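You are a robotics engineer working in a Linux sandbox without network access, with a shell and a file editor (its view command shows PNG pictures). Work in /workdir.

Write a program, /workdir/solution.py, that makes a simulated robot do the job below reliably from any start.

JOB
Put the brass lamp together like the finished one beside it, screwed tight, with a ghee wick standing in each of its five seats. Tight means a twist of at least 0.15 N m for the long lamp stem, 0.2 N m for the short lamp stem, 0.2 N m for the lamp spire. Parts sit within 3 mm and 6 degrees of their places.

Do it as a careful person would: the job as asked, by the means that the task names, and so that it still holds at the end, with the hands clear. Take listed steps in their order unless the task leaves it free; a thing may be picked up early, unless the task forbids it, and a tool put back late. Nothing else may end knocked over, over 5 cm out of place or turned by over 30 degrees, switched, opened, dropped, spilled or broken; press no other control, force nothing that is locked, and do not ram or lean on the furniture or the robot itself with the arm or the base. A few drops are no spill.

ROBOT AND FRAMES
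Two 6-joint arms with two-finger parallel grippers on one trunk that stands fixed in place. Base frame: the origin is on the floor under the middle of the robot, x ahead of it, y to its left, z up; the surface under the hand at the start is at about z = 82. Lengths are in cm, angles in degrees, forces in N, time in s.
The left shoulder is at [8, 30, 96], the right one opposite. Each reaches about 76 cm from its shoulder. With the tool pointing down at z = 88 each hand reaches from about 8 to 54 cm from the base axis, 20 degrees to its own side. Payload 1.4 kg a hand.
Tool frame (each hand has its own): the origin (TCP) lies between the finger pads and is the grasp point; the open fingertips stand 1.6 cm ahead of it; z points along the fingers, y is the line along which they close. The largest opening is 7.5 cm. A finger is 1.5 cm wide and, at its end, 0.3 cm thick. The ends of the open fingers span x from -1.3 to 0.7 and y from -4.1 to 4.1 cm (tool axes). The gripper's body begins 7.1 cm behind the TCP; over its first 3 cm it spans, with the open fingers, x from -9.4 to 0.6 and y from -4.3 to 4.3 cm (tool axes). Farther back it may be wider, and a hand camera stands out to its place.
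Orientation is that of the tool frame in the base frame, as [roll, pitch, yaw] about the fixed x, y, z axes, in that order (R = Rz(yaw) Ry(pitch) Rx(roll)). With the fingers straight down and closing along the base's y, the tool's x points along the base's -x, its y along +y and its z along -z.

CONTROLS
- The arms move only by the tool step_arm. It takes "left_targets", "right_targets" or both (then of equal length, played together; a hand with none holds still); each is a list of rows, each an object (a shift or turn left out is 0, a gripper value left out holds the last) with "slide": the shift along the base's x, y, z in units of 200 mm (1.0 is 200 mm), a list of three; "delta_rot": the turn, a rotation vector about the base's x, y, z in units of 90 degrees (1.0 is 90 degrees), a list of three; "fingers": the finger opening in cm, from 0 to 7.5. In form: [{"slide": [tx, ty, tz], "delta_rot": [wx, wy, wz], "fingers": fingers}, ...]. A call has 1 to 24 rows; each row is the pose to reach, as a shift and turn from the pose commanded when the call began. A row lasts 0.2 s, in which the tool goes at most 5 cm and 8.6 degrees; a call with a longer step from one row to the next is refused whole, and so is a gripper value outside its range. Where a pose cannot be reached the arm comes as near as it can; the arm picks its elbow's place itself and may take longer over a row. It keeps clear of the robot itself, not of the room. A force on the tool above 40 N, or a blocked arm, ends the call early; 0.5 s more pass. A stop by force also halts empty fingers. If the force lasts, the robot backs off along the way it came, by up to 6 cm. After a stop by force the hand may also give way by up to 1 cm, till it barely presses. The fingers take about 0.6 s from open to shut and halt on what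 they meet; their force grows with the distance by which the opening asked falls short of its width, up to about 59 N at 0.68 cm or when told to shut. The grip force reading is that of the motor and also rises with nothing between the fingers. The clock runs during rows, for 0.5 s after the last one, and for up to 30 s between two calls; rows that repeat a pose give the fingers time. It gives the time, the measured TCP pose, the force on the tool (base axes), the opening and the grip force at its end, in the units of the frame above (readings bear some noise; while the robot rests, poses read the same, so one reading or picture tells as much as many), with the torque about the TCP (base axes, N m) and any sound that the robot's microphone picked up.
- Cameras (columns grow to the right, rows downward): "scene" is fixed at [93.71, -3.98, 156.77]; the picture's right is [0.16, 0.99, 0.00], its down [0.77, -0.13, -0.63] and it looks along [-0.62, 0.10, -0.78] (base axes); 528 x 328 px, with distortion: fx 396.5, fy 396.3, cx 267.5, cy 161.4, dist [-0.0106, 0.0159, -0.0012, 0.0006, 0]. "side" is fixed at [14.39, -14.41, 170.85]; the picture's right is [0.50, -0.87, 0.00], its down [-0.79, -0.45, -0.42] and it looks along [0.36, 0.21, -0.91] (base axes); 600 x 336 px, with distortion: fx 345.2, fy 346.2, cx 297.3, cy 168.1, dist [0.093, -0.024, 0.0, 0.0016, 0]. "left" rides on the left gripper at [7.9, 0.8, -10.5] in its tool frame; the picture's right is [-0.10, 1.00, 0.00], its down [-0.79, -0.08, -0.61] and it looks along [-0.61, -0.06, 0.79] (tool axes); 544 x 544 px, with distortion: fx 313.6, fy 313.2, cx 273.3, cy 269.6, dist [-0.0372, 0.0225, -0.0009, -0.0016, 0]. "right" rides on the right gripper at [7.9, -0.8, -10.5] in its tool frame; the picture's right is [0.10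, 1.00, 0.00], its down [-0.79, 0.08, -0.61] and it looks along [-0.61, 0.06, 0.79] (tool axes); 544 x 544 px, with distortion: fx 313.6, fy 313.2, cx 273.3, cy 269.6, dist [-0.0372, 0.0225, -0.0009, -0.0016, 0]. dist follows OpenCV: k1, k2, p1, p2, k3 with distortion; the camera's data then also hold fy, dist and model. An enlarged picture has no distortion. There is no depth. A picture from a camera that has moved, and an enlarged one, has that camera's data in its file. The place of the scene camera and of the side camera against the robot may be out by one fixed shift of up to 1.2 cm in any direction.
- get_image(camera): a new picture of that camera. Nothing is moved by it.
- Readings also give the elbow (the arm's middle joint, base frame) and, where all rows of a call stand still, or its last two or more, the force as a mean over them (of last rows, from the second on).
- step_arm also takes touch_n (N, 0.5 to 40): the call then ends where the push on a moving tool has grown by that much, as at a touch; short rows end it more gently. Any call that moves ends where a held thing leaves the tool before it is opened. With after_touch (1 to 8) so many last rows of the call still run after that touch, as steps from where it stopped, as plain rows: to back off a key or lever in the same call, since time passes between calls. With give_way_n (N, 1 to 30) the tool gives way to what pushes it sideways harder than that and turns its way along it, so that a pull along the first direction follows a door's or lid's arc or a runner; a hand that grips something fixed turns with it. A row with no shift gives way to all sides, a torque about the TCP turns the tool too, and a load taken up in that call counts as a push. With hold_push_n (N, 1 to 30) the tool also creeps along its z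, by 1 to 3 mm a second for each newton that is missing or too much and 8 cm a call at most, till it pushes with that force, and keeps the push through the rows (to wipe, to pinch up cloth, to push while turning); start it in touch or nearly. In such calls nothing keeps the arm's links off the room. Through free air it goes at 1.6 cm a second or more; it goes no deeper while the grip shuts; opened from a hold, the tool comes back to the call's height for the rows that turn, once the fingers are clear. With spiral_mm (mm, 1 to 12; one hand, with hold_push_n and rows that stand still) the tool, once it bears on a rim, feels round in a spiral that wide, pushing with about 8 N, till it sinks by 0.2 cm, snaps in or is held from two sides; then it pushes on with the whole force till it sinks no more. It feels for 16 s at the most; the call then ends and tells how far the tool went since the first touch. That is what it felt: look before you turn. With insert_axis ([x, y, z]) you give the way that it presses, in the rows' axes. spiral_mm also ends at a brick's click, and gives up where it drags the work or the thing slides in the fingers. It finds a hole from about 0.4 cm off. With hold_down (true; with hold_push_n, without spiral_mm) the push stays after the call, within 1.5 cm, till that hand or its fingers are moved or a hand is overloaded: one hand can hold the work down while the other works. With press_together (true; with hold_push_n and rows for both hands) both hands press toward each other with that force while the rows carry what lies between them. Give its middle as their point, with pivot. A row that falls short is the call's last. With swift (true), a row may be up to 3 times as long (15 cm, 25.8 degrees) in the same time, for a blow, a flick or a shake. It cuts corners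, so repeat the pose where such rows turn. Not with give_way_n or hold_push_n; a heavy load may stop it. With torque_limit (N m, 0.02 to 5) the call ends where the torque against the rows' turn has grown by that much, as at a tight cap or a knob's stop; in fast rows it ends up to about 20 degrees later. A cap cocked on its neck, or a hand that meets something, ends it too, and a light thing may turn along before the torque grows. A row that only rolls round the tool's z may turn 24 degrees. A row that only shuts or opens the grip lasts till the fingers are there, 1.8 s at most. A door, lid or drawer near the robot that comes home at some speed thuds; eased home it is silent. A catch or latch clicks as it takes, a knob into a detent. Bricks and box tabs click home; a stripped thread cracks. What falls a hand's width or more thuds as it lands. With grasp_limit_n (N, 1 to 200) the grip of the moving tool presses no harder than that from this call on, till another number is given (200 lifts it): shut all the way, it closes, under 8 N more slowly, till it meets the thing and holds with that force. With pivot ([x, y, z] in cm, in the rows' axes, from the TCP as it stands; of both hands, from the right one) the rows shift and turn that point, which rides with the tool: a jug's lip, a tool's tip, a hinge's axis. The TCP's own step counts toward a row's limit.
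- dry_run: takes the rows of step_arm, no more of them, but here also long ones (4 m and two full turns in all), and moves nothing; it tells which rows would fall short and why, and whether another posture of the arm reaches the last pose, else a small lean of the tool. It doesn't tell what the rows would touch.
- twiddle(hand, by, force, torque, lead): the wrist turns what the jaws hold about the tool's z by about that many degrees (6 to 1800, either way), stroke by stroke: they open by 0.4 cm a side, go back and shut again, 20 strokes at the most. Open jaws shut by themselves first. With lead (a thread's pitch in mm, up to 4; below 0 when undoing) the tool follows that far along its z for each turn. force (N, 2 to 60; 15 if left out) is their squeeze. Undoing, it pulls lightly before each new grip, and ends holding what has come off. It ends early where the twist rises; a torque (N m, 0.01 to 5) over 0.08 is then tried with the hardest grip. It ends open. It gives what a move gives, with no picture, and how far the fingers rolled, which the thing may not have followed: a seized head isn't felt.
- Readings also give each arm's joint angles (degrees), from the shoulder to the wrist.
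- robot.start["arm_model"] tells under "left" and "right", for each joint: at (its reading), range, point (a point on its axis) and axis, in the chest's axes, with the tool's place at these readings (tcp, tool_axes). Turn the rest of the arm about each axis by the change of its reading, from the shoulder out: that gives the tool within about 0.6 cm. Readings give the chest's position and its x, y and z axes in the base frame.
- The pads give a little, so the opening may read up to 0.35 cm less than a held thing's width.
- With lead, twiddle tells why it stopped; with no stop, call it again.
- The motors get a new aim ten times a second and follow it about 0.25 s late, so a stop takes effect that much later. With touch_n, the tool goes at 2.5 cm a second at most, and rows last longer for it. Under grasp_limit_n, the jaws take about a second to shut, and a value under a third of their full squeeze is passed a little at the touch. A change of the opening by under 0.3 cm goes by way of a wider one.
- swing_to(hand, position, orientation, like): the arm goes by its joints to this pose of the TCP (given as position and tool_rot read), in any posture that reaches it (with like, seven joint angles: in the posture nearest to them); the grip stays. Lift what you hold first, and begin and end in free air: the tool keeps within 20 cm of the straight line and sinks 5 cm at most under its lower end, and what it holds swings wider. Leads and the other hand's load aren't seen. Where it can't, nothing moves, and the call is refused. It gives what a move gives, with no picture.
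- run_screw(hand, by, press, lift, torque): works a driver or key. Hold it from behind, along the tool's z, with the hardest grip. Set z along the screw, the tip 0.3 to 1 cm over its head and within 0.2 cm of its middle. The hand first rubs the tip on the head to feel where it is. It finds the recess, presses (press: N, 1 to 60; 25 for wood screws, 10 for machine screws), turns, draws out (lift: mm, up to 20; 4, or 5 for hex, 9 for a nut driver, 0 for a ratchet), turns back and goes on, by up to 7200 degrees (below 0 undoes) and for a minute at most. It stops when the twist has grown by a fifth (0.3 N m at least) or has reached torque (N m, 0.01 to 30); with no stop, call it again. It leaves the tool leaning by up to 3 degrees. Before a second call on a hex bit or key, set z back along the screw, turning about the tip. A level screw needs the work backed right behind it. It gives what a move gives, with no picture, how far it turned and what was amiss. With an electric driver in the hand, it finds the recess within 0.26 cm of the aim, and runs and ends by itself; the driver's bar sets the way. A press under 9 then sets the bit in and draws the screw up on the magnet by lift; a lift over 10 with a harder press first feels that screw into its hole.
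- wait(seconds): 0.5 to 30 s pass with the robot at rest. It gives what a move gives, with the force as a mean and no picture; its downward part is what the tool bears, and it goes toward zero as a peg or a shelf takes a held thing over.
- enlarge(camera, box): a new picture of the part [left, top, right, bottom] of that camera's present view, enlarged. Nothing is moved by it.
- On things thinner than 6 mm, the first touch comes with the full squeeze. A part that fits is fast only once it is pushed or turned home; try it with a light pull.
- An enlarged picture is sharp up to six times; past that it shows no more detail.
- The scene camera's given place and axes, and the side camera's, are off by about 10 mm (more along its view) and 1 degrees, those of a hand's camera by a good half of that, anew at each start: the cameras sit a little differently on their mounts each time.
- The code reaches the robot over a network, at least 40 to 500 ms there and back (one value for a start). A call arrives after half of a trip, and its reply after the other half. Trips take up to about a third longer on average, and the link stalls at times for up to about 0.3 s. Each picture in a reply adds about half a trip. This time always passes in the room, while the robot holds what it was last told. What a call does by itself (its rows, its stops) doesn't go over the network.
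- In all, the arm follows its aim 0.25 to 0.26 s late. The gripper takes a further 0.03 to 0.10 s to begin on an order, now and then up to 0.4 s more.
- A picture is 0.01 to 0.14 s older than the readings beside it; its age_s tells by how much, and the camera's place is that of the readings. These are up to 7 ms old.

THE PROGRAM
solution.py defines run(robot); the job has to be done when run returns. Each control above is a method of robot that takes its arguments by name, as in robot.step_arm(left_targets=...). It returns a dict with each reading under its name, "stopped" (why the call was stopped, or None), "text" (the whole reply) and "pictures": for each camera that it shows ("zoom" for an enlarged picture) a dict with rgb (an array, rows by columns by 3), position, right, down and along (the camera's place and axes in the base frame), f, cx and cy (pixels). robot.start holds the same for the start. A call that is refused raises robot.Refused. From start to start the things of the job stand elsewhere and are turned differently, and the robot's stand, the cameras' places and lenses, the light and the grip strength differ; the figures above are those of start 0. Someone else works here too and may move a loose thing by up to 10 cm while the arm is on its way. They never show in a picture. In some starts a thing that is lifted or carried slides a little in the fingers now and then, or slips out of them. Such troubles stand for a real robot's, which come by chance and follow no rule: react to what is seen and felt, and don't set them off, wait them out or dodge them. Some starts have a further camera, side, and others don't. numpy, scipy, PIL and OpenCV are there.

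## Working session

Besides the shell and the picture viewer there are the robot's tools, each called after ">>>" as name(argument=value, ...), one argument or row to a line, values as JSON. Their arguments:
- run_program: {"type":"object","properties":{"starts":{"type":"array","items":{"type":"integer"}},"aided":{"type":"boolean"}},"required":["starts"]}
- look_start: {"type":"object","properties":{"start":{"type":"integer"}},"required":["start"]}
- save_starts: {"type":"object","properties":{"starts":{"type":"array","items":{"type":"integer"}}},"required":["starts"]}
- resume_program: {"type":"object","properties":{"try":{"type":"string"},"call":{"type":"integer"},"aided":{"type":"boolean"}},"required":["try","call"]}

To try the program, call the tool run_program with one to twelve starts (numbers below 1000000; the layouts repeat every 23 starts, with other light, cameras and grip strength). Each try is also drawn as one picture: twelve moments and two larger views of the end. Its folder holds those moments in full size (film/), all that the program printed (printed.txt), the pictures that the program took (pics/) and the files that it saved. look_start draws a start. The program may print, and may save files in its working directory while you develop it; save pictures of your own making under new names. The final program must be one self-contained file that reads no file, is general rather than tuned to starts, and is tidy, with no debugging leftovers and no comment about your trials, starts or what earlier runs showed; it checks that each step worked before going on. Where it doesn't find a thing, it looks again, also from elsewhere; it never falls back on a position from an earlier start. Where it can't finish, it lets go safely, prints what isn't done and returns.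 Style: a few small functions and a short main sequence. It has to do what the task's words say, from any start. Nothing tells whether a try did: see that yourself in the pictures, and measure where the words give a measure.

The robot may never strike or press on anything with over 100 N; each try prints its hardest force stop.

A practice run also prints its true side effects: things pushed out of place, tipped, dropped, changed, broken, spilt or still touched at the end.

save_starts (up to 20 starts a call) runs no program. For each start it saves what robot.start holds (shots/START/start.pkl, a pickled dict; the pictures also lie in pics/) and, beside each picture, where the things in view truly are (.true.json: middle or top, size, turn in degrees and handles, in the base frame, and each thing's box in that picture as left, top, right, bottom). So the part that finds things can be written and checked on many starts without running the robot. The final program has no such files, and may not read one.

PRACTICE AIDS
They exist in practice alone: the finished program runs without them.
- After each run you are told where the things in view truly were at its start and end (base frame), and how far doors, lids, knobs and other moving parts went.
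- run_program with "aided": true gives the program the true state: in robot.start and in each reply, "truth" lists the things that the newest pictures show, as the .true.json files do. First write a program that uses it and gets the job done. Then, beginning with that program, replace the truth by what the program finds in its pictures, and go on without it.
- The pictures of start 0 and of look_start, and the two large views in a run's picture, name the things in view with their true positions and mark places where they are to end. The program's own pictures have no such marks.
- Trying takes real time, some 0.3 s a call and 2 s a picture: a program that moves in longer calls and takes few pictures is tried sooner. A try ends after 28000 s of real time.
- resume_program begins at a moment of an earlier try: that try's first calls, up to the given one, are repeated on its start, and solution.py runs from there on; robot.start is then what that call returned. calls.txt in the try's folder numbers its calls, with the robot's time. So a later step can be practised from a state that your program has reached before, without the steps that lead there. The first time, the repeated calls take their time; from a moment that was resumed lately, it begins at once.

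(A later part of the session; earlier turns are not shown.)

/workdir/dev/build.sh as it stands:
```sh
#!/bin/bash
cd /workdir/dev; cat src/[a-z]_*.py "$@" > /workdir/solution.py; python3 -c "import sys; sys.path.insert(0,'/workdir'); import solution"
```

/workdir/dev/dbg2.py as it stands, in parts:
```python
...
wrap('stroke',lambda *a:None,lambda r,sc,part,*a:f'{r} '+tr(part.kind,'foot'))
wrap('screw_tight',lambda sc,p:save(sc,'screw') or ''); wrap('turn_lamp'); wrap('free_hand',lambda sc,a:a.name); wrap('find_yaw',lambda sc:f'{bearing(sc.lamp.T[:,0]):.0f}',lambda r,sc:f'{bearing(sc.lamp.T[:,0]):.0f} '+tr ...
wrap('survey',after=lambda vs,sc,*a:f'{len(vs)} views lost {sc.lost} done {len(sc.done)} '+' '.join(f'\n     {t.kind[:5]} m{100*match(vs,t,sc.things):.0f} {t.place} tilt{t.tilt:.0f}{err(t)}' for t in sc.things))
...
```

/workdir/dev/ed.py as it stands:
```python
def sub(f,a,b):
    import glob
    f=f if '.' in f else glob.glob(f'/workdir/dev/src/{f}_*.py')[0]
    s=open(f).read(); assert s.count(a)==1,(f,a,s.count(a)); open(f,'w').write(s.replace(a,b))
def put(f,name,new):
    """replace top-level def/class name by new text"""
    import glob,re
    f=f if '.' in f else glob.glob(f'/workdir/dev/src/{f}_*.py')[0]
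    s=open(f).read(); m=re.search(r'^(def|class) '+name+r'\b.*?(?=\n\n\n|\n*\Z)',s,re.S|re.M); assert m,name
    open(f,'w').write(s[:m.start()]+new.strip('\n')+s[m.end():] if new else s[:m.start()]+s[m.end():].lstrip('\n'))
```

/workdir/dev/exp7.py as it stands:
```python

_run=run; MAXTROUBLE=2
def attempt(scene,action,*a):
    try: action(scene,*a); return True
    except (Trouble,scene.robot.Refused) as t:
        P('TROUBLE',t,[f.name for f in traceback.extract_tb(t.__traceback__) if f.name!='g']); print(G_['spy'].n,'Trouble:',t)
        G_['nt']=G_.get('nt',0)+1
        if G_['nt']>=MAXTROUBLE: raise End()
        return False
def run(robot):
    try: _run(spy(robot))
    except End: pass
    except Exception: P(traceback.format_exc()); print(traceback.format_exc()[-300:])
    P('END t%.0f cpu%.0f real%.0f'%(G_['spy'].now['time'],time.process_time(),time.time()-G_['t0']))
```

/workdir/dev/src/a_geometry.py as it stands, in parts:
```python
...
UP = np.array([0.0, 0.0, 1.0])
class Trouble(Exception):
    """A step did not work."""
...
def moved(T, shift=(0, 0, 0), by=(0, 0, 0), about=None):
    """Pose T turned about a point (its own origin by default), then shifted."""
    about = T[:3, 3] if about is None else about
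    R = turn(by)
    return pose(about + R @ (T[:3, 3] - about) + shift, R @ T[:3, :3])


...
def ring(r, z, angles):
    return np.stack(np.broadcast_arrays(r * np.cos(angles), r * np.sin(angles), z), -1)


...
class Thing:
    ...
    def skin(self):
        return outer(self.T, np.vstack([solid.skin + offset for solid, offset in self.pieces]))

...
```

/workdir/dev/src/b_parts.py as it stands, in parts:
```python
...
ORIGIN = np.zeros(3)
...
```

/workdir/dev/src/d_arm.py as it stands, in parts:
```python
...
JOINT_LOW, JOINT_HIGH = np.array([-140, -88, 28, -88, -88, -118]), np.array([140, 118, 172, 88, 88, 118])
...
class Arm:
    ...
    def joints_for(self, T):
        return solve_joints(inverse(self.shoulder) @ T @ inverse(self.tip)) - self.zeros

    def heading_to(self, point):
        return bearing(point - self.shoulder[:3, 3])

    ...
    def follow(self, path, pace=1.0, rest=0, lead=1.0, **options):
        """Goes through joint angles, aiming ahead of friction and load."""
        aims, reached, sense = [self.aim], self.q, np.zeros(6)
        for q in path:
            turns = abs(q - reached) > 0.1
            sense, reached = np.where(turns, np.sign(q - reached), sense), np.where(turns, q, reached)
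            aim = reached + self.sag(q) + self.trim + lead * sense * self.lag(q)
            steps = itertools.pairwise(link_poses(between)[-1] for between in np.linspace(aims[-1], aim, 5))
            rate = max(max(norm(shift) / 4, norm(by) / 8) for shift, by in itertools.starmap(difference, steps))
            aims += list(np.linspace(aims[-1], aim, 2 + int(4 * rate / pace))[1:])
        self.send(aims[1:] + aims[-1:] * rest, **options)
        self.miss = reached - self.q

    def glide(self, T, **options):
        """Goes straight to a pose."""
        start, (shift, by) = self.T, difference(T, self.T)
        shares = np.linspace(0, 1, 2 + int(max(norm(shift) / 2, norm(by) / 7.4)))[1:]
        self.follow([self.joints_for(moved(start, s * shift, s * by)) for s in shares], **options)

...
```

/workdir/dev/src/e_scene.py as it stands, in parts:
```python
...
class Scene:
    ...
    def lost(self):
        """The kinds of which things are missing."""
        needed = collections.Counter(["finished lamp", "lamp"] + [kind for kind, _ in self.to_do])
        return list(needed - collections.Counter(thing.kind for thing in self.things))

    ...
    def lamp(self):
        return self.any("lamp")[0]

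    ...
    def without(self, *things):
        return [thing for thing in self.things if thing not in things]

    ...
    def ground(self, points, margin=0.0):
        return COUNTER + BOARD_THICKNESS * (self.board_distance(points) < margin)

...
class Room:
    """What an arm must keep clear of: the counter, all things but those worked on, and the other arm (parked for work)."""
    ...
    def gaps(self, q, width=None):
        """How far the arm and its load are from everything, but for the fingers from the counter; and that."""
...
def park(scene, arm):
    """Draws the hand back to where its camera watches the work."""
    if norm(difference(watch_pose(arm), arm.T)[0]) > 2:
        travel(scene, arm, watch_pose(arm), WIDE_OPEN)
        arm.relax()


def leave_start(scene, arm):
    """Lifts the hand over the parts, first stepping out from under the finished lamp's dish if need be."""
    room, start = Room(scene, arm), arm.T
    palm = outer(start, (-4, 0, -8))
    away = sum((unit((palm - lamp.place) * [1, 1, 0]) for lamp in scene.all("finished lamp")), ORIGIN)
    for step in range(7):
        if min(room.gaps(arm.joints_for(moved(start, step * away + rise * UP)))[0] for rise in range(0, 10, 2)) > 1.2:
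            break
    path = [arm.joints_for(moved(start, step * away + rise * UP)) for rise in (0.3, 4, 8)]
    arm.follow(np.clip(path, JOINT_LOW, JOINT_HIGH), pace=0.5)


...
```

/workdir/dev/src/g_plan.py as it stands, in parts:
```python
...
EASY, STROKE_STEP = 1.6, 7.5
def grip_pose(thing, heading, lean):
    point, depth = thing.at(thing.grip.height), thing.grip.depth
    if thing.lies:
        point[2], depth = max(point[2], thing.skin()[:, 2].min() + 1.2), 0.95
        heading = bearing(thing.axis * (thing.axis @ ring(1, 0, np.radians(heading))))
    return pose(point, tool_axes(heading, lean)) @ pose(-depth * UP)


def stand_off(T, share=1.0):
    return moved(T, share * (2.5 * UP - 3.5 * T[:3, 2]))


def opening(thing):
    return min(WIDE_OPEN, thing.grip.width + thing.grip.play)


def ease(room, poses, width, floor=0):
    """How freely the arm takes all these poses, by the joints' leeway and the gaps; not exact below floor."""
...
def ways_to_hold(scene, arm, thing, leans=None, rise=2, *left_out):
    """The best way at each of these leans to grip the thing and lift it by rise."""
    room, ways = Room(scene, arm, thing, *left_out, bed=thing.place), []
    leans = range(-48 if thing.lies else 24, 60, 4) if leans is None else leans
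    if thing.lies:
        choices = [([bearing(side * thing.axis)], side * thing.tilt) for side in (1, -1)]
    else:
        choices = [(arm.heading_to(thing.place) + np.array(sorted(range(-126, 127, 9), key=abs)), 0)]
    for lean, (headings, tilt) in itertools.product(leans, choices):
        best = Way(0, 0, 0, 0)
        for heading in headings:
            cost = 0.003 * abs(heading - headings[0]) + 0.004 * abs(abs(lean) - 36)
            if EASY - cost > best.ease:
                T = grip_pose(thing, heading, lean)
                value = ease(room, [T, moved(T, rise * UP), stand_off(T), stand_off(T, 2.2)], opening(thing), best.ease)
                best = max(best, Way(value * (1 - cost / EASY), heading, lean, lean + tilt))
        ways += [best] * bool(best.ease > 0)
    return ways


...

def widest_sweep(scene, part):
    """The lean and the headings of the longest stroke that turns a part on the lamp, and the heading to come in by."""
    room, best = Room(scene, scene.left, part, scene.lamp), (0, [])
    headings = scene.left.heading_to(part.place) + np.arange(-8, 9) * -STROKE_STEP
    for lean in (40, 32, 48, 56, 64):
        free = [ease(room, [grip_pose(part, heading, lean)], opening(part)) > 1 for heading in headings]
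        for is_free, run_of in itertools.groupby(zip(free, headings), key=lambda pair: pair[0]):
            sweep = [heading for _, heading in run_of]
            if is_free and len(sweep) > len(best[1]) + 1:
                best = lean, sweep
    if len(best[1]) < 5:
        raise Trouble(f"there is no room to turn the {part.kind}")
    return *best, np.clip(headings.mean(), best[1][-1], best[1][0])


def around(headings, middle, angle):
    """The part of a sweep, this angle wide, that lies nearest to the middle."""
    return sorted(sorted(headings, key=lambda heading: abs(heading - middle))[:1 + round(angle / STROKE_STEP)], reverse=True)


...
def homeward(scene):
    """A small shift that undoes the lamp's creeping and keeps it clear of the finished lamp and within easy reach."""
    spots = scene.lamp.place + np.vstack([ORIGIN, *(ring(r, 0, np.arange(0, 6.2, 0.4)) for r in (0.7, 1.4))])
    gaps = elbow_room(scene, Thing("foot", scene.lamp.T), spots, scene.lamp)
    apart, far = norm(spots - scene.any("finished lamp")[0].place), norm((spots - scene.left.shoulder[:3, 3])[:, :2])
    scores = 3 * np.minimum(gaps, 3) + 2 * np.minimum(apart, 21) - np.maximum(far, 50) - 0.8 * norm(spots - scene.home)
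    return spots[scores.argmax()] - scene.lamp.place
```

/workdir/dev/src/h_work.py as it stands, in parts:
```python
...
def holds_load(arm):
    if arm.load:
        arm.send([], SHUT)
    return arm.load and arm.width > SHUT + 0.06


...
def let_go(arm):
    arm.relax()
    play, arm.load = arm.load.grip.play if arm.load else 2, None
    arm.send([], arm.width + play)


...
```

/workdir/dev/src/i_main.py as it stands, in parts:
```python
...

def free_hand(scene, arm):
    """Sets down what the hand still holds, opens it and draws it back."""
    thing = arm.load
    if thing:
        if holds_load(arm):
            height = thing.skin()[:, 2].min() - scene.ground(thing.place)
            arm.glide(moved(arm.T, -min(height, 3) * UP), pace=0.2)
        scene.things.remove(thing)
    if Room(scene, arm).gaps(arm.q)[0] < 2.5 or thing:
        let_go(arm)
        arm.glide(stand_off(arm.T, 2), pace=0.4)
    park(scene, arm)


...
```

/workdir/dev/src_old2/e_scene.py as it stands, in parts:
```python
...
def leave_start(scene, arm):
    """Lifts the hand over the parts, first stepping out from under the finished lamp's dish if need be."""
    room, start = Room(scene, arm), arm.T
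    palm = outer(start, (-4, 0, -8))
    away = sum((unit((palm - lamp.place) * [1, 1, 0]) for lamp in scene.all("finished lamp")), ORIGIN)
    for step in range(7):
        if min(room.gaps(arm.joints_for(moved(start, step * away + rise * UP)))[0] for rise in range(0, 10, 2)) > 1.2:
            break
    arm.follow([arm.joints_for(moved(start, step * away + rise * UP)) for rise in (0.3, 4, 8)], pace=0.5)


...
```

```bash
cd /workdir/dev && cat > /tmp/e.py <<'EOF'
import sys,re; sys.path.insert(0,'/workdir/dev')
from ed import *
put('g','widest_sweep','''
def widest_sweep(scene, part):
    """The lean and the headings of the longest stroke that turns a part on the lamp, and the heading to come in by."""
    room, straight = Room(scene, scene.left, part, scene.lamp), scene.left.heading_to(part.place)
    best = 0, [], 0
    for lean in (40, 32, 48, 56, 64):
        poses = {heading: grip_pose(part, heading, lean) for heading in straight - np.arange(-8, 9) * STROKE_STEP}
        for is_free, run_of in itertools.groupby(poses, key=lambda heading: ease(room, [poses[heading]], opening(part)) > 1):
            sweep = list(run_of)
            if is_free and len(sweep) > len(best[1]) + 1:
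                if entries := [heading for heading in sweep if ease(room, approach(poses[heading]), opening(part)) > 0.6]:
                    best = lean, sweep, around(entries, straight, 0)[0]
    if len(best[1]) < 5:
        raise Trouble(f"there is no room to turn the {part.kind}")
    return best
''')
sub('g','[T, moved(T, rise * UP), stand_off(T), stand_off(T, 2.2)]','[T, moved(T, rise * UP), *approach(T)]')
sub('g','def opening(','''def approach(T):
    return [stand_off(T), stand_off(T, 2.2)]


def opening(''')
sub('g','''    spots = scene.lamp.place + np.vstack([ORIGIN, *(ring(r, 0, np.arange(0, 6.2, 0.4)) for r in (0.7, 1.4))])''','''    most = 32 / np.ptp(scene.lamp.skin()[:, 2]).clip(12)
    spots = scene.lamp.place + np.vstack([ORIGIN, *(ring(r, 0, np.arange(0, 6.2, 0.4)) for r in (most / 2, most))])''')
sub('e','''    path = [arm.joints_for(moved(start, step * away + rise * UP)) for rise in (0.3, 4, 8)]
    arm.follow(np.clip(path, JOINT_LOW, JOINT_HIGH), pace=0.5)''','''    arm.follow([arm.joints_for(moved(start, step * away + rise * UP)) for rise in (0.3, 4, 8)], pace=0.5)''')
sub('d','        for q in path:\n','        for q in np.clip(path, JOINT_LOW, JOINT_HIGH):\n')
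put('i','free_hand','''
def free_hand(scene, arm):
    """Sets down what the hand still holds, opens it and draws it back; its load then counts as lost."""
    load = arm.load
    if holds_load(arm):
        height = load.skin()[:, 2].min() - scene.ground(load.place)
        arm.glide(moved(arm.T, -min(height, 3) * UP), pace=0.2)
    if load or Room(scene, arm).gaps(arm.q)[0] < 2.5:
        let_go(arm)
        arm.glide(stand_off(arm.T, 2), pace=0.4)
    park(scene, arm)
    scene.things = scene.without(load)
''')
EOF
python3 /tmp/e.py; ./build.sh dbg.py;  OMP_NUM_THREADS=1 timeout 570 python3 fake.py | sed -E 's/^([0-9]+):.*(OK|!!)/\1: \2/' | grep -E "^(7|9|10|18):|!!"; ./build.sh dbg.py dbg2.py exp7.py
```

```text
3: !!the long stem can't be brought to the lamp ['mount', 'bring'] [0. 0.] d23.2 b9.9 t13 cpu1
7: OK [-2.15 -2.77] d19.9 b2.1 t329 cpu13
9: OK [ 0.37 -0.55] d20.7 b5.7 t403 cpu23
10: OK [-0.26 -2.11] d20.8 b5.2 t332 cpu13
18: OK [-0.23 -2.28] d20.7 b7.1 t335 cpu13
```

>>> run_program(
  starts=[55,58,52,73,53,63],
  aided=true,
)

```text
start 55: the simulator could not run this start; take another

start 58: the program ran to its end; ended at 1582 s after 786 calls; force stops 0; side effects: none; picture: runs/019_start58/film.png
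truly, at the start (base frame, cm): lamp foot middle [46.8, 23.8, 84.2], turned 4.0 degrees; lamp collar middle [53.3, -8.1, 83.6], turned -93.0 degrees; oil dish middle [57.1, 3.5, 84.2], turned -73.0 degrees; ghee wick middle [35.0, 13.9, 83.6], turned -126.0 degrees; ghee wick middle [40.1, 7.7, 84.5], turned -57.0 degrees; ghee wick middle [34.8, 3.6, 83.6], turned -42.0 degrees; ghee wick middle [35.4, -8.2, 82.8], turned -154.0 degrees; ghee wick middle [38.5, -16.4, 83.6], turned 18.0 degrees; long lamp stem middle [44.3, -23.0, 83.6], turned -163.0 degrees; short lamp stem middle [37.0, 21.8, 86.3], turned 16.0 degrees; lamp spire middle [58.0, 20.7, 85.5], turned -96.0 degrees; finished brass lamp middle [56.2, 43.3, 95.1], turned -56.0 degrees; onion middle [53.0, -48.0, 85.9], turned -90.0 degrees; ginger root middle [46.0, -54.0, 83.4], turned -10.0 degrees; lamp board middle [52.6, -0.1, 82.4], turned -93.0 degrees; milk pan middle [75.0, -29.0, 86.9], turned -110.0 degrees
truly, at the end (base frame, cm): lamp foot middle [47.9, 24.2, 84.2], turned 66.0 degrees; lamp collar middle [47.8, 24.2, 93.0], turned 8.0 degrees; oil dish middle [48.5, 24.2, 99.8], turned 86.0 degrees; ghee wick middle [52.5, 23.8, 100.8], turned 97.0 degrees; ghee wick middle [40.1, 7.7, 84.5], turned -57.0 degrees; ghee wick middle [35.0, 9.4, 83.6], turned -29.0 degrees; ghee wick middle [35.4, -8.2, 82.8], turned -154.0 degrees; ghee wick middle [38.5, -16.4, 83.6], turned 18.0 degrees; long lamp stem middle [47.9, 24.2, 90.1], turned 158.0 degrees; short lamp stem middle [47.9, 24.2, 98.0], turned 106.0 degrees; lamp spire middle [47.9, 24.2, 104.6], turned 48.0 degrees; lamp board middle [52.6, -0.1, 82.4], turned -93.0 degrees; onion middle [53.0, -48.0, 85.9], turned -90.0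 degrees; ginger root middle [46.0, -54.0, 83.4], turned -10.0 degrees; left store cupboard door middle [36.4, 9.4, 47.0], turned to 0.0 degrees (shut 0.0, open 108.0); right burner knob middle [76.6, 10.9, 87.3], turned to 0.0 degrees (shut 0.0, open 180.0)
truly, parts that move: right burner knob turns from 0 (shut) to 180 (open) degrees: 0 at the start, 0 to 0 on the way, 0 at the end; lighter button slides from 0 (shut) to 14 (open) mm: -0 at the start, -0 to -0 on the way, -0 at the end; left burner knob turns from 0 (shut) to 180 (open) degrees: 0 at the start, 0 to 0 on the way, 0 at the end; left store cupboard door turns from 0 (shut) to 108 (open) degrees: 0 at the start, 0 to 0 on the way, 0 at the end; right store cupboard door turns from 0 (shut) to 108 (open) degrees: 0 at the start, 0 to 0 on the way, 0 at the end
743 Trouble: the wick did not go into its place
786 Trouble: the wick is not where it was expected

start 52: the simulator could not run this start; take another

start 73: the program did not end by itself; ended at 66 s after 39 calls; force stops 0; side effects: none; picture: runs/019_start73/film.png
truly, at the start (base frame, cm): lamp foot middle [47.4, 19.1, 84.2], turned -10.0 degrees; lamp collar middle [47.5, -14.0, 83.6], turned -90.0 degrees; oil dish middle [50.9, -2.2, 84.2], turned -70.0 degrees; ghee wick middle [29.1, 4.3, 82.8], turned -24.0 degrees; ghee wick middle [35.0, -1.0, 84.5], turned -90.0 degrees; ghee wick middle [31.2, -3.1, 83.6], turned -155.0 degrees; ghee wick middle [30.9, -11.8, 83.9], turned 70.0 degrees; ghee wick middle [33.6, -17.9, 84.5], turned 175.0 degrees; long lamp stem middle [56.5, -14.8, 87.7], turned -90.0 degrees; short lamp stem middle [36.6, 10.6, 86.3], turned -96.0 degrees; lamp spire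 middle [41.0, 2.0, 86.4], turned -90.0 degrees; finished brass lamp middle [51.0, 45.3, 95.1], turned -93.0 degrees; onion middle [48.0, -53.0, 85.9], turned -90.0 degrees; lamp board middle [46.5, -6.0, 82.4], turned -90.0 degrees; ginger root middle [41.0, -59.0, 83.4], turned -10.0 degrees; garlic bulb middle [51.0, -60.0, 84.6], turned -50.0 degrees
truly, at the end (base frame, cm): lamp foot middle [47.4, 19.1, 84.2], turned -10.0 degrees; lamp collar middle [47.5, -14.0, 83.6], turned -90.0 degrees; oil dish middle [50.9, -2.2, 84.2], turned -70.0 degrees; ghee wick middle [29.1, 4.3, 82.8], turned -24.0 degrees; ghee wick middle [35.0, -1.0, 84.5], turned -90.0 degrees; ghee wick middle [31.2, -3.1, 83.6], turned -155.0 degrees; ghee wick middle [30.9, -11.8, 83.9], turned 70.0 degrees; ghee wick middle [33.6, -17.9, 84.5], turned 175.0 degrees; long lamp stem middle [56.5, -14.8, 87.7], turned -90.0 degrees; short lamp stem middle [36.6, 10.6, 86.3], turned -96.0 degrees; lamp spire middle [41.0, 2.0, 86.4], turned -90.0 degrees; finished brass lamp middle [51.0, 45.3, 95.1], turned -93.0 degrees; lamp board middle [46.5, -6.0, 82.4], turned -90.0 degrees; onion middle [48.0, -53.0, 85.9], turned -90.0 degrees; ginger root middle [41.0, -59.0, 83.4], turned -10.0 degrees

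start 53: the program ran to its end; ended at 1655 s after 927 calls; force stops 0; side effects: nl wick1 is still touched; picture: runs/019_start53/film.png
truly, at the start (base frame, cm): lamp foot middle [57.1, 17.0, 84.2], turned 177.0 degrees; lamp collar middle [52.5, -14.0, 83.6], turned -90.0 degrees; oil dish middle [55.9, -2.2, 84.2], turned -70.0 degrees; ghee wick middle [40.0, 10.2, 83.6], turned -4.0 degrees; ghee wick middle [40.0, -1.0, 84.5], turned -90.0 degrees; ghee wick middle [39.1, -7.0, 84.5], turned -170.0 degrees; ghee wick middle [39.0, -15.1, 84.5], turned 15.0 degrees; ghee wick middle [39.4, -22.8, 83.6], turned -37.0 degrees; long lamp stem middle [40.6, 4.4, 87.7], turned 30.0 degrees; short lamp stem middle [46.0, -6.5, 87.2], turned -90.0 degrees; lamp spire middle [37.7, 22.4, 85.5], turned -11.0 degrees; finished brass lamp middle [57.4, 33.8, 95.1], turned -83.0 degrees; lamp board middle [51.5, -6.0, 82.4], turned -90.0 degrees; left burner knob middle [76.6, 37.0, 87.3], turned to 0.0 degrees (shut 0.0, open 180.0); milk pan middle [75.0, -34.0, 86.9], turned -110.0 degrees; right store cupboard door middle [36.4, -26.5, 47.0], turned to 0.0 degrees (shut 0.0, open 108.0)
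truly, at the end (base frame, cm): lamp foot middle [55.4, 15.2, 84.2], turned 163.0 degrees; lamp collar middle [55.4, 15.2, 93.0], turned 63.0 degrees; oil dish middle [55.7, 15.7, 99.8], turned 158.0 degrees; ghee wick middle [59.9, 14.8, 100.8], turned -136.0 degrees; ghee wick middle [40.0, -1.0, 84.6], turned -95.0 degrees; ghee wick middle [39.1, -7.0, 84.5], turned -170.0 degrees; ghee wick middle [52.0, 18.1, 100.8], turned 36.0 degrees; ghee wick middle [57.1, 19.4, 100.8], turned 10.0 degrees; long lamp stem middle [55.4, 15.2, 90.1], turned 66.0 degrees; short lamp stem middle [55.4, 15.2, 98.0], turned 2.0 degrees; lamp spire middle [55.4, 15.2, 104.6], turned 174.0 degrees; lamp board middle [51.5, -6.0, 82.4], turned -90.0 degrees; right burner knob middle [76.6, 5.9, 87.3], turned to 0.0 degrees (shut 0.0, open 180.0); finished brass lamp middle [57.4, 33.8, 95.1], turned -83.0 degrees; left store cupboard door middle [36.4, 4.4, 47.0], turned to 0.0 degrees (shut 0.0, open 108.0); onion middle [53.0, -53.0, 85.9], turned -90.0 degrees
truly, parts that move: left burner knob turns from 0 (shut) to 180 (open) degrees: 0 at the start, 0 to 0 on the way, 0 at the end; right store cupboard door turns from 0 (shut) to 108 (open) degrees: 0 at the start, 0 to 0 on the way, 0 at the end; right burner knob turns from 0 (shut) to 180 (open) degrees: 0 at the start, 0 to 0 on the way, 0 at the end; left store cupboard door turns from 0 (shut) to 108 (open) degrees: 0 at the start, 0 to 0 on the way, 0 at the end; lighter button slides from 0 (shut) to 14 (open) mm: -0 at the start, -0 to -0 on the way, -0 at the end; right pot cupboard door turns from 0 (shut) to 108 (open) degrees: 0 at the start, 0 to 0 on the way, 0 at the end
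926 Trouble: the fingers did not close on the wick
[927] STOPPED stopped in row 1 (left hand): the held thing left the tool; the commanded pose is now the measured one
927 Trouble: the left arm was stopped: stopped in row 1 (left hand): the held thing left the tool; the commanded pose is now the measured one

start 63: the program ran to its end; ended at 491 s after 204 calls; force stops 0; side effects: none; picture: runs/019_start63/film.png
truly, at the start (base frame, cm): lamp foot middle [51.0, 21.4, 84.2], turned -34.0 degrees; lamp collar middle [52.5, -19.0, 83.6], turned -90.0 degrees; oil dish middle [59.6, -4.4, 84.2], turned -155.0 degrees; ghee wick middle [37.8, -3.3, 84.5], turned -17.0 degrees; ghee wick middle [35.3, -6.9, 83.1], turned -77.0 degrees; ghee wick middle [40.0, -11.0, 84.5], turned -90.0 degrees; ghee wick middle [40.0, -16.0, 84.5], turned -90.0 degrees; ghee wick middle [38.4, -29.0, 83.6], turned -15.0 degrees; long lamp stem middle [46.1, -23.0, 87.7], turned 82.0 degrees; short lamp stem middle [34.9, -16.5, 86.3], turned -39.0 degrees; lamp spire middle [45.7, 5.4, 85.5], turned 149.0 degrees; finished brass lamp middle [51.2, 41.2, 95.1], turned -70.0 degrees; lamp board middle [51.5, -11.0, 82.4], turned -90.0 degrees; onion middle [53.0, -58.0, 85.9], turned -90.0 degrees; ginger root middle [46.0, -64.0, 83.4], turned -10.0 degrees; left burner knob middle [76.6, 32.0, 87.3], turned to 0.0 degrees (shut 0.0, open 180.0)
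truly, at the end (base frame, cm): lamp foot middle [51.8, 21.3, 84.2], turned -75.0 degrees; lamp collar middle [52.5, -19.0, 83.6], turned -90.0 degrees; oil dish middle [59.6, -4.4, 84.2], turned -155.0 degrees; ghee wick middle [37.8, -3.3, 84.5], turned -17.0 degrees; ghee wick middle [35.3, -6.9, 83.1], turned -77.0 degrees; ghee wick middle [40.0, -11.0, 84.5], turned -90.0 degrees; ghee wick middle [40.0, -16.0, 84.5], turned -90.0 degrees; ghee wick middle [38.4, -29.0, 83.6], turned -15.0 degrees; long lamp stem middle [51.8, 21.3, 90.1], turned 110.0 degrees; short lamp stem middle [34.9, -16.5, 86.3], turned -39.0 degrees; lamp spire middle [45.7, 5.4, 85.5], turned 149.0 degrees; finished brass lamp middle [51.2, 41.2, 95.1], turned -70.0 degrees; lamp board middle [51.5, -11.0, 82.4], turned -90.0 degrees
truly, parts that move: left burner knob turns from 0 (shut) to 180 (open) degrees: 0 at the start, 0 to 0 on the way, 0 at the end; right burner knob turns from 0 (shut) to 180 (open) degrees: 0 at the start, 0 to 0 on the way, 0 at the end; right store cupboard door turns from 0 (shut) to 108 (open) degrees: 0 at the start, 0 to 0 on the way, 0 at the end; lighter button slides from 0 (shut) to 14 (open) mm: -0 at the start, -0 to -0 on the way, -0 at the end
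169 Trouble: the long stem does not sit in its place
204 Trouble: the long stem was not found
```

```bash
cd /workdir/dev; ls; ls ../runs | tail -12; wc -l src/*.py; cat lg.sh; cat exp7.py; cat dbg.py dbg2.py
```

```text
__pycache__
build.sh
dbg.py
dbg2.py
ed.py
exp1.py
exp2.py
exp3.py
exp4.py
exp5.py
exp6.py
exp7.py
fake.py
fitk.py
geom_old.py
lg.sh
lib0.py
mont.py
p.out
prof.json
prof_new.json
reach.py
rect.py
rp.py
src
src_old1
src_old2
t1.py
t10.py
t11.py
t12.py
t13.py
t14.py
t2.py
t3.py
t4.py
t5.py
t6.py
t7.py
t8.py
t9.py
v0.py
017_start43
017_start47
017_start68
018_start50
018_start59
018_start67
019_start52
019_start53
019_start55
019_start58
019_start63
019_start73
  250 src/a_geometry.py
   59 src/b_parts.py
  190 src/c_vision.py
  165 src/d_arm.py
  193 src/e_scene.py
  212 src/f_find.py
  174 src/g_plan.py
  221 src/h_work.py
   46 src/i_main.py
 1510 total
#!/bin/bash
# lg.sh run from to
awk -v a=$2 -v b=$3 'match($0,/^\[[0-9]+\]/){n=substr($0,2,RLENGTH-2)+0} n>=a&&n<=b' /workdir/runs/$1/log.txt | sed -E 's/\| lamp m([0-9\/]+) d[0-9.]+ (\[[^]]*\]) tilt[0-9.]+( e\[[^]]*\])?( dt-?[0-9]+)?/| L m\1 \2\3/; s/look (.) tip [0-9.]+ [0-9.]+ /\1/; s/ trim\[.*//; s/ +/ /g' | cut -c1-${4:-190}

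_run=run; MAXTROUBLE=2
def attempt(scene,action,*a):
    try: action(scene,*a); return True
    except (Trouble,scene.robot.Refused) as t:
        P('TROUBLE',t,[f.name for f in traceback.extract_tb(t.__traceback__) if f.name!='g']); print(G_['spy'].n,'Trouble:',t)
        G_['nt']=G_.get('nt',0)+1
        if G_['nt']>=MAXTROUBLE: raise End()
        return False
def run(robot):
    try: _run(spy(robot))
    except End: pass
    except Exception: P(traceback.format_exc()); print(traceback.format_exc()[-300:])
    P('END t%.0f cpu%.0f real%.0f'%(G_['spy'].now['time'],time.process_time(),time.time()-G_['t0']))


# ---- development only
import pickle, time
np.set_printoptions(precision=2, suppress=True, linewidth=220)
NAMES={'lamp foot':'foot','lamp collar':'collar','oil dish':'dish','ghee wick':'wick','long lamp stem':'long stem','short lamp stem':'short stem','lamp spire':'spire','finished brass lamp':'finished lamp','lamp board':'board'}
def truth_things(truth):
    out=[]
    for t in truth:
        if t['name'] in NAMES and t['tilt']==0:
            k=NAMES[t['name']]; T=pose([*t['centre'][:2],t['foot_top_z'][0]],turn([0,0,t['yaw']]))
            if k in('dish','finished lamp'): T=T@pose([0,.7,0],turn([0,0,-90]))
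            if k=='board': T=T@pose([0,0,0],turn([0,0,90]))
            out.append(Thing(k,T))
    return out
def draw(v,things,S=1):
    im=cv2.resize(np.ascontiguousarray(v.rgb[...,::-1]),None,fx=S,fy=S,interpolation=cv2.INTER_CUBIC)
    for t in things:
        P,m,o,rim=v.edges(t,things)
        for (x,y),r in zip((v.project(P)+.5)*S-.5,rim): cv2.circle(im,(int(x*8),int(y*8)),5,(255,0,0) if r else (255,0,255),-1,cv2.LINE_AA,3)
    return im
def mont(ims,cols,f='/workdir/pics/m.png'):
    h=max(i.shape[0] for i in ims); w=max(i.shape[1] for i in ims)
    W=np.zeros((h*((len(ims)+cols-1)//cols),w*cols,3),'u1')
    for k,i in enumerate(ims): W[k//cols*h:k//cols*h+i.shape[0],k%cols*w:k%cols*w+i.shape[1]]=i
    cv2.imwrite(f,W)
class Spy:
    def __init__(s,r): s.r=r; s.start=r.start; s.Refused=r.Refused; s.n=0; s.now=dict(r.start); s.f=None if type(r).__name__=='Replay' else open('rec.pkl','wb'); s.rec('start',{},r.start)
    def __getattr__(s,name):
        if name.startswith('__'): raise AttributeError(name)
        def f(**k):
            s.n+=1; a=getattr(s.r,name)(**k); s.now.update(a); s.rec(name,k,a)
            if a.get('stopped'): print(f'[{s.n}] STOPPED',a['stopped'])
            extra=[l for l in a.get('text','').split('\n') if not l.startswith(('left','right','time','chest','taken','stops so far','stopped')) and 'f, cx' not in l]
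            if extra: print(f'[{s.n}] TEXT',extra)
            return a
        return f
    def rec(s,name,k,a):
        if s.f:
            a=dict(a); a['pictures']={c:{**p,'rgb':cv2.imencode('.png',p['rgb'])[1]} for c,p in (a.get('pictures') or {}).items()}
            pickle.dump((name,k,a),s.f); s.f.flush()
    def __getstate__(s): return {'n':s.n}
    def true(s,kind): return [(t['centre'],t['yaw'],t['tilt'],t['foot_top_z'][0]) for t in s.now.get('truth',[]) if NAMES.get(t['name'])==kind]

def load_rec(f):
    out=[]; f=open(f,'rb')
    while 1:
        try: n,k,a=pickle.load(f)
        except EOFError: return out
        for p in a['pictures'].values(): p['rgb']=cv2.imdecode(p['rgb'],1)
        out.append((n,k,a))
class End(BaseException): pass
class Replay:
    replay=True
    class Refused(Exception): pass
    def __init__(s,run): s.log=load_rec(f'/workdir/runs/{run}/rec.pkl'); s.start=s.log[0][2]; s.i=0
    def __getattr__(s,name):
        def f(**k):
            while name!='step_arm' and s.i+1<len(s.log) and s.log[s.i+1][0]=='step_arm': s.i+=1
            if name=='step_arm' and s.i+1<len(s.log) and (s.log[s.i+1][0]!=name or set(k)!=set(s.log[s.i+1][1]) or len([*k.values()][0])==1<len([*s.log[s.i+1][1].values()][0])-2): return s.log[max(j for j in range(s.i+1) if s.log[j][0] in('start',name))][2]
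            s.i+=1
            if s.i>=len(s.log) or s.log[s.i][0]!=name: raise End(f'diverged at {s.i}')
            return s.log[s.i][2]
        return f
def all_truth(log,upto=10**9):
    d={}
    for n,k,a in log[:upto]:
        for t in a.get('truth') or []:
            if t['name'] in NAMES: d[t['name'],round(t['centre'][0]/2)*(t['name']=='ghee wick'),round(t['centre'][1]/2)*(t['name']=='ghee wick')]=t
    return list(d.values())
def centre(t):
    if t.kind in('dish','finished lamp'): return outer(t.T,[0,0,1.3 if t.kind=='dish' else 13.1])
    return t.at(np.vstack([s.skin+o for s,o in t.pieces])[:,2].max()/2)
def versus(t,truth):
    c=[u for u in truth if NAMES.get(u['name'])==t.kind]
    if not c: return np.full(3,99.),0
    f=lambda u: np.array(u['centre'])+(turn([0,0,u['yaw']])@[0,.7,0])*(t.kind in('dish','finished lamp'))
    u=min(c,key=lambda u:norm(f(u)-centre(t))); return centre(t)-f(u),t.tilt-u['tilt']

# ---- development tracing
import os, traceback
G_={'ims':[],'spy':None}
def state_of(scene):
    def pcs(t): 
        allp=[s for k in PIECES for s,o in PIECES[k]]
        return [(allp.index(s),o) for s,o in t.pieces]
    th=lambda L:[(t.kind,t.T,pcs(t)) for t in L]
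    return dict(things=th(scene.things),home=scene.home,board=scene.board.T,cam=scene.camera.T,lenses=scene.lenses,zone=scene.zone.skin,to_do=scene.to_do,done=scene.done,
        arms=[{k:getattr(a,k) for k in('shoulder','zeros','tip','aim','miss','trim','lift','hold')}|{'mount':a.mount.T,'load':scene.things.index(a.load) if a.load else None,'housing':[s.skin for s,o in a.housing]} for a in scene.arms])
def restore(robot,f):
    d=pickle.load(open(f,'rb')); robot.start={**robot.start,'pictures':d['lenses']}; scene=Scene(robot)
    allp=[s for k in PIECES for s,o in PIECES[k]]; th=lambda L:[Thing(k,T,[(allp[i],o) for i,o in p]) for k,T,p in L]
    scene.things,scene.home,scene.board.T,scene.zone=th(d['things']),d.get('home'),d['board'],Block(d['zone'])
    scene.camera.T,scene.done=d['cam'],[min(STEPS,key=lambda s:norm(np.subtract(s[1],p))) for k,p in d['done']]
    for a,s in zip(scene.arms,d['arms']):
        a.mount.T=s.pop('mount'); l=s.pop('load'); a.housing=[(Block(k),ORIGIN) for k in s.pop('housing')]; a.__dict__.update(s); a.load=None if l is None else scene.things[l]
    return scene
def P(*a):
    with open('log.txt','a') as f: print(f'[{G_["spy"].n}]',*a,file=f)
def save(scene,tag):
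    n=G_['spy'].n; pickle.dump(state_of(scene),open(f'state{n}.pkl','wb')); P('STATE',tag,'t%.0f cpu%.0f real%.0f'%(G_['spy'].now['time'],time.process_time(),time.time()-G_['t0']))
def err(t):
    t=Thing('foot',t.T) if t.kind=='lamp' else t
    e,dt=versus(t,G_['spy'].now.get('truth') or []); return '' if e[0]==99 else f' e{e} dt{dt:.0f}'
_refine=refine
def refine(views,*a,**k):
    G_['views']=views; return _refine(views,*a,**k)
_look=look
def look(scene,arm,free,*a,**k):
    before={t:t.place.copy() for t in free}
    try: return _look(scene,arm,free,*a,**k)
    finally:
        vs=G_['views']; d=difference(arm.tip,np.eye(4))
        P(' look',arm.name[0],'tip %.2f %.1f'%(norm(d[0]),norm(d[1])),*[f'| {t.kind[:5]} m'+'/'.join('%.0f'%(100*match([v],t,scene.things)) for v in vs)+f' d{norm(t.place-before[t]):.2f} {t.place} tilt{t.tilt:.1f}{err(t)}' for t in free],*([f'hold{outer(arm.hold,arm.load.grip.height*UP)} trim{arm.trim+0*arm.q} sag{arm.sag(arm.q)[3]:.1f}'] if arm.load else []))
        mont([cv2.resize(draw(v,scene.things+[scene.board]),None,fx=544/v.size[1],fy=544/v.size[1]) for v in vs],2 if len(vs)>1 else 1,f'look{G_["spy"].n:04d}.jpg')
def wrap(name,show=lambda *a,**k:'',after=lambda r,*a,**k:None):
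    f=globals()[name]
    def g(*a,**k):
        s=show(*a,**k)
        if s is not None: P(name,s)
        r=f(*a,**k); s=after(r,*a,**k)
        if s is not None: P('  ->',name,s)
        return r
    globals()[name]=g
def tr(*kinds): return ' | '.join(f'{k} {G_["spy"].true(k)}' for k in kinds)
wrap('carry_out',lambda sc,m,*a:save(sc,'move') or f'{m.thing.kind} {m.arm.name} take{np.array(m.take)} leave{np.array(m.leave)} to {m.goal.place} tilt{m.goal.tilt:.0f}')
wrap('grip',lambda *a:None,lambda r,arm,t:f'w{arm.width} f{G_["spy"].now[arm.name+"_grasp_force"]} at{inner(arm.T,t.at(t.grip.height))}')
wrap('pick_up',lambda *a:None,lambda r,sc,arm,t,w:f'w{arm.width} F{arm.force} short{arm.aim-arm.q-arm.sag(arm.q)} sag{arm.sag(arm.q)} {t.place}{err(t)}')
wrap('put_down'); wrap('fit_on',lambda sc,p,m,w:save(sc,'fit') or f'{p} {m:.2f}')
wrap('stroke',lambda *a:None,lambda r,sc,part,*a:f'{r} '+tr(part.kind,'foot'))
wrap('screw_tight',lambda sc,p:save(sc,'screw') or ''); wrap('turn_lamp'); wrap('free_hand',lambda sc,a:a.name); wrap('find_yaw',lambda sc:f'{bearing(sc.lamp.T[:,0]):.0f}',lambda r,sc:f'{bearing(sc.lamp.T[:,0]):.0f} '+tr('dish')); wrap('mount',lambda sc,k,p:save(sc,'mount') or k); wrap('set_wick',lambda sc:save(sc,'wick') or '')
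wrap('survey',after=lambda vs,sc,*a:f'{len(vs)} views lost {sc.lost} done {len(sc.done)} '+' '.join(f'\n     {t.kind[:5]} m{100*match(vs,t,sc.things):.0f} {t.place} tilt{t.tilt:.0f}{err(t)}' for t in sc.things))
def spy(robot,n=0):
    G_['spy']=Spy(robot); G_['spy'].n=n; G_['t0']=time.time(); return G_['spy']
```

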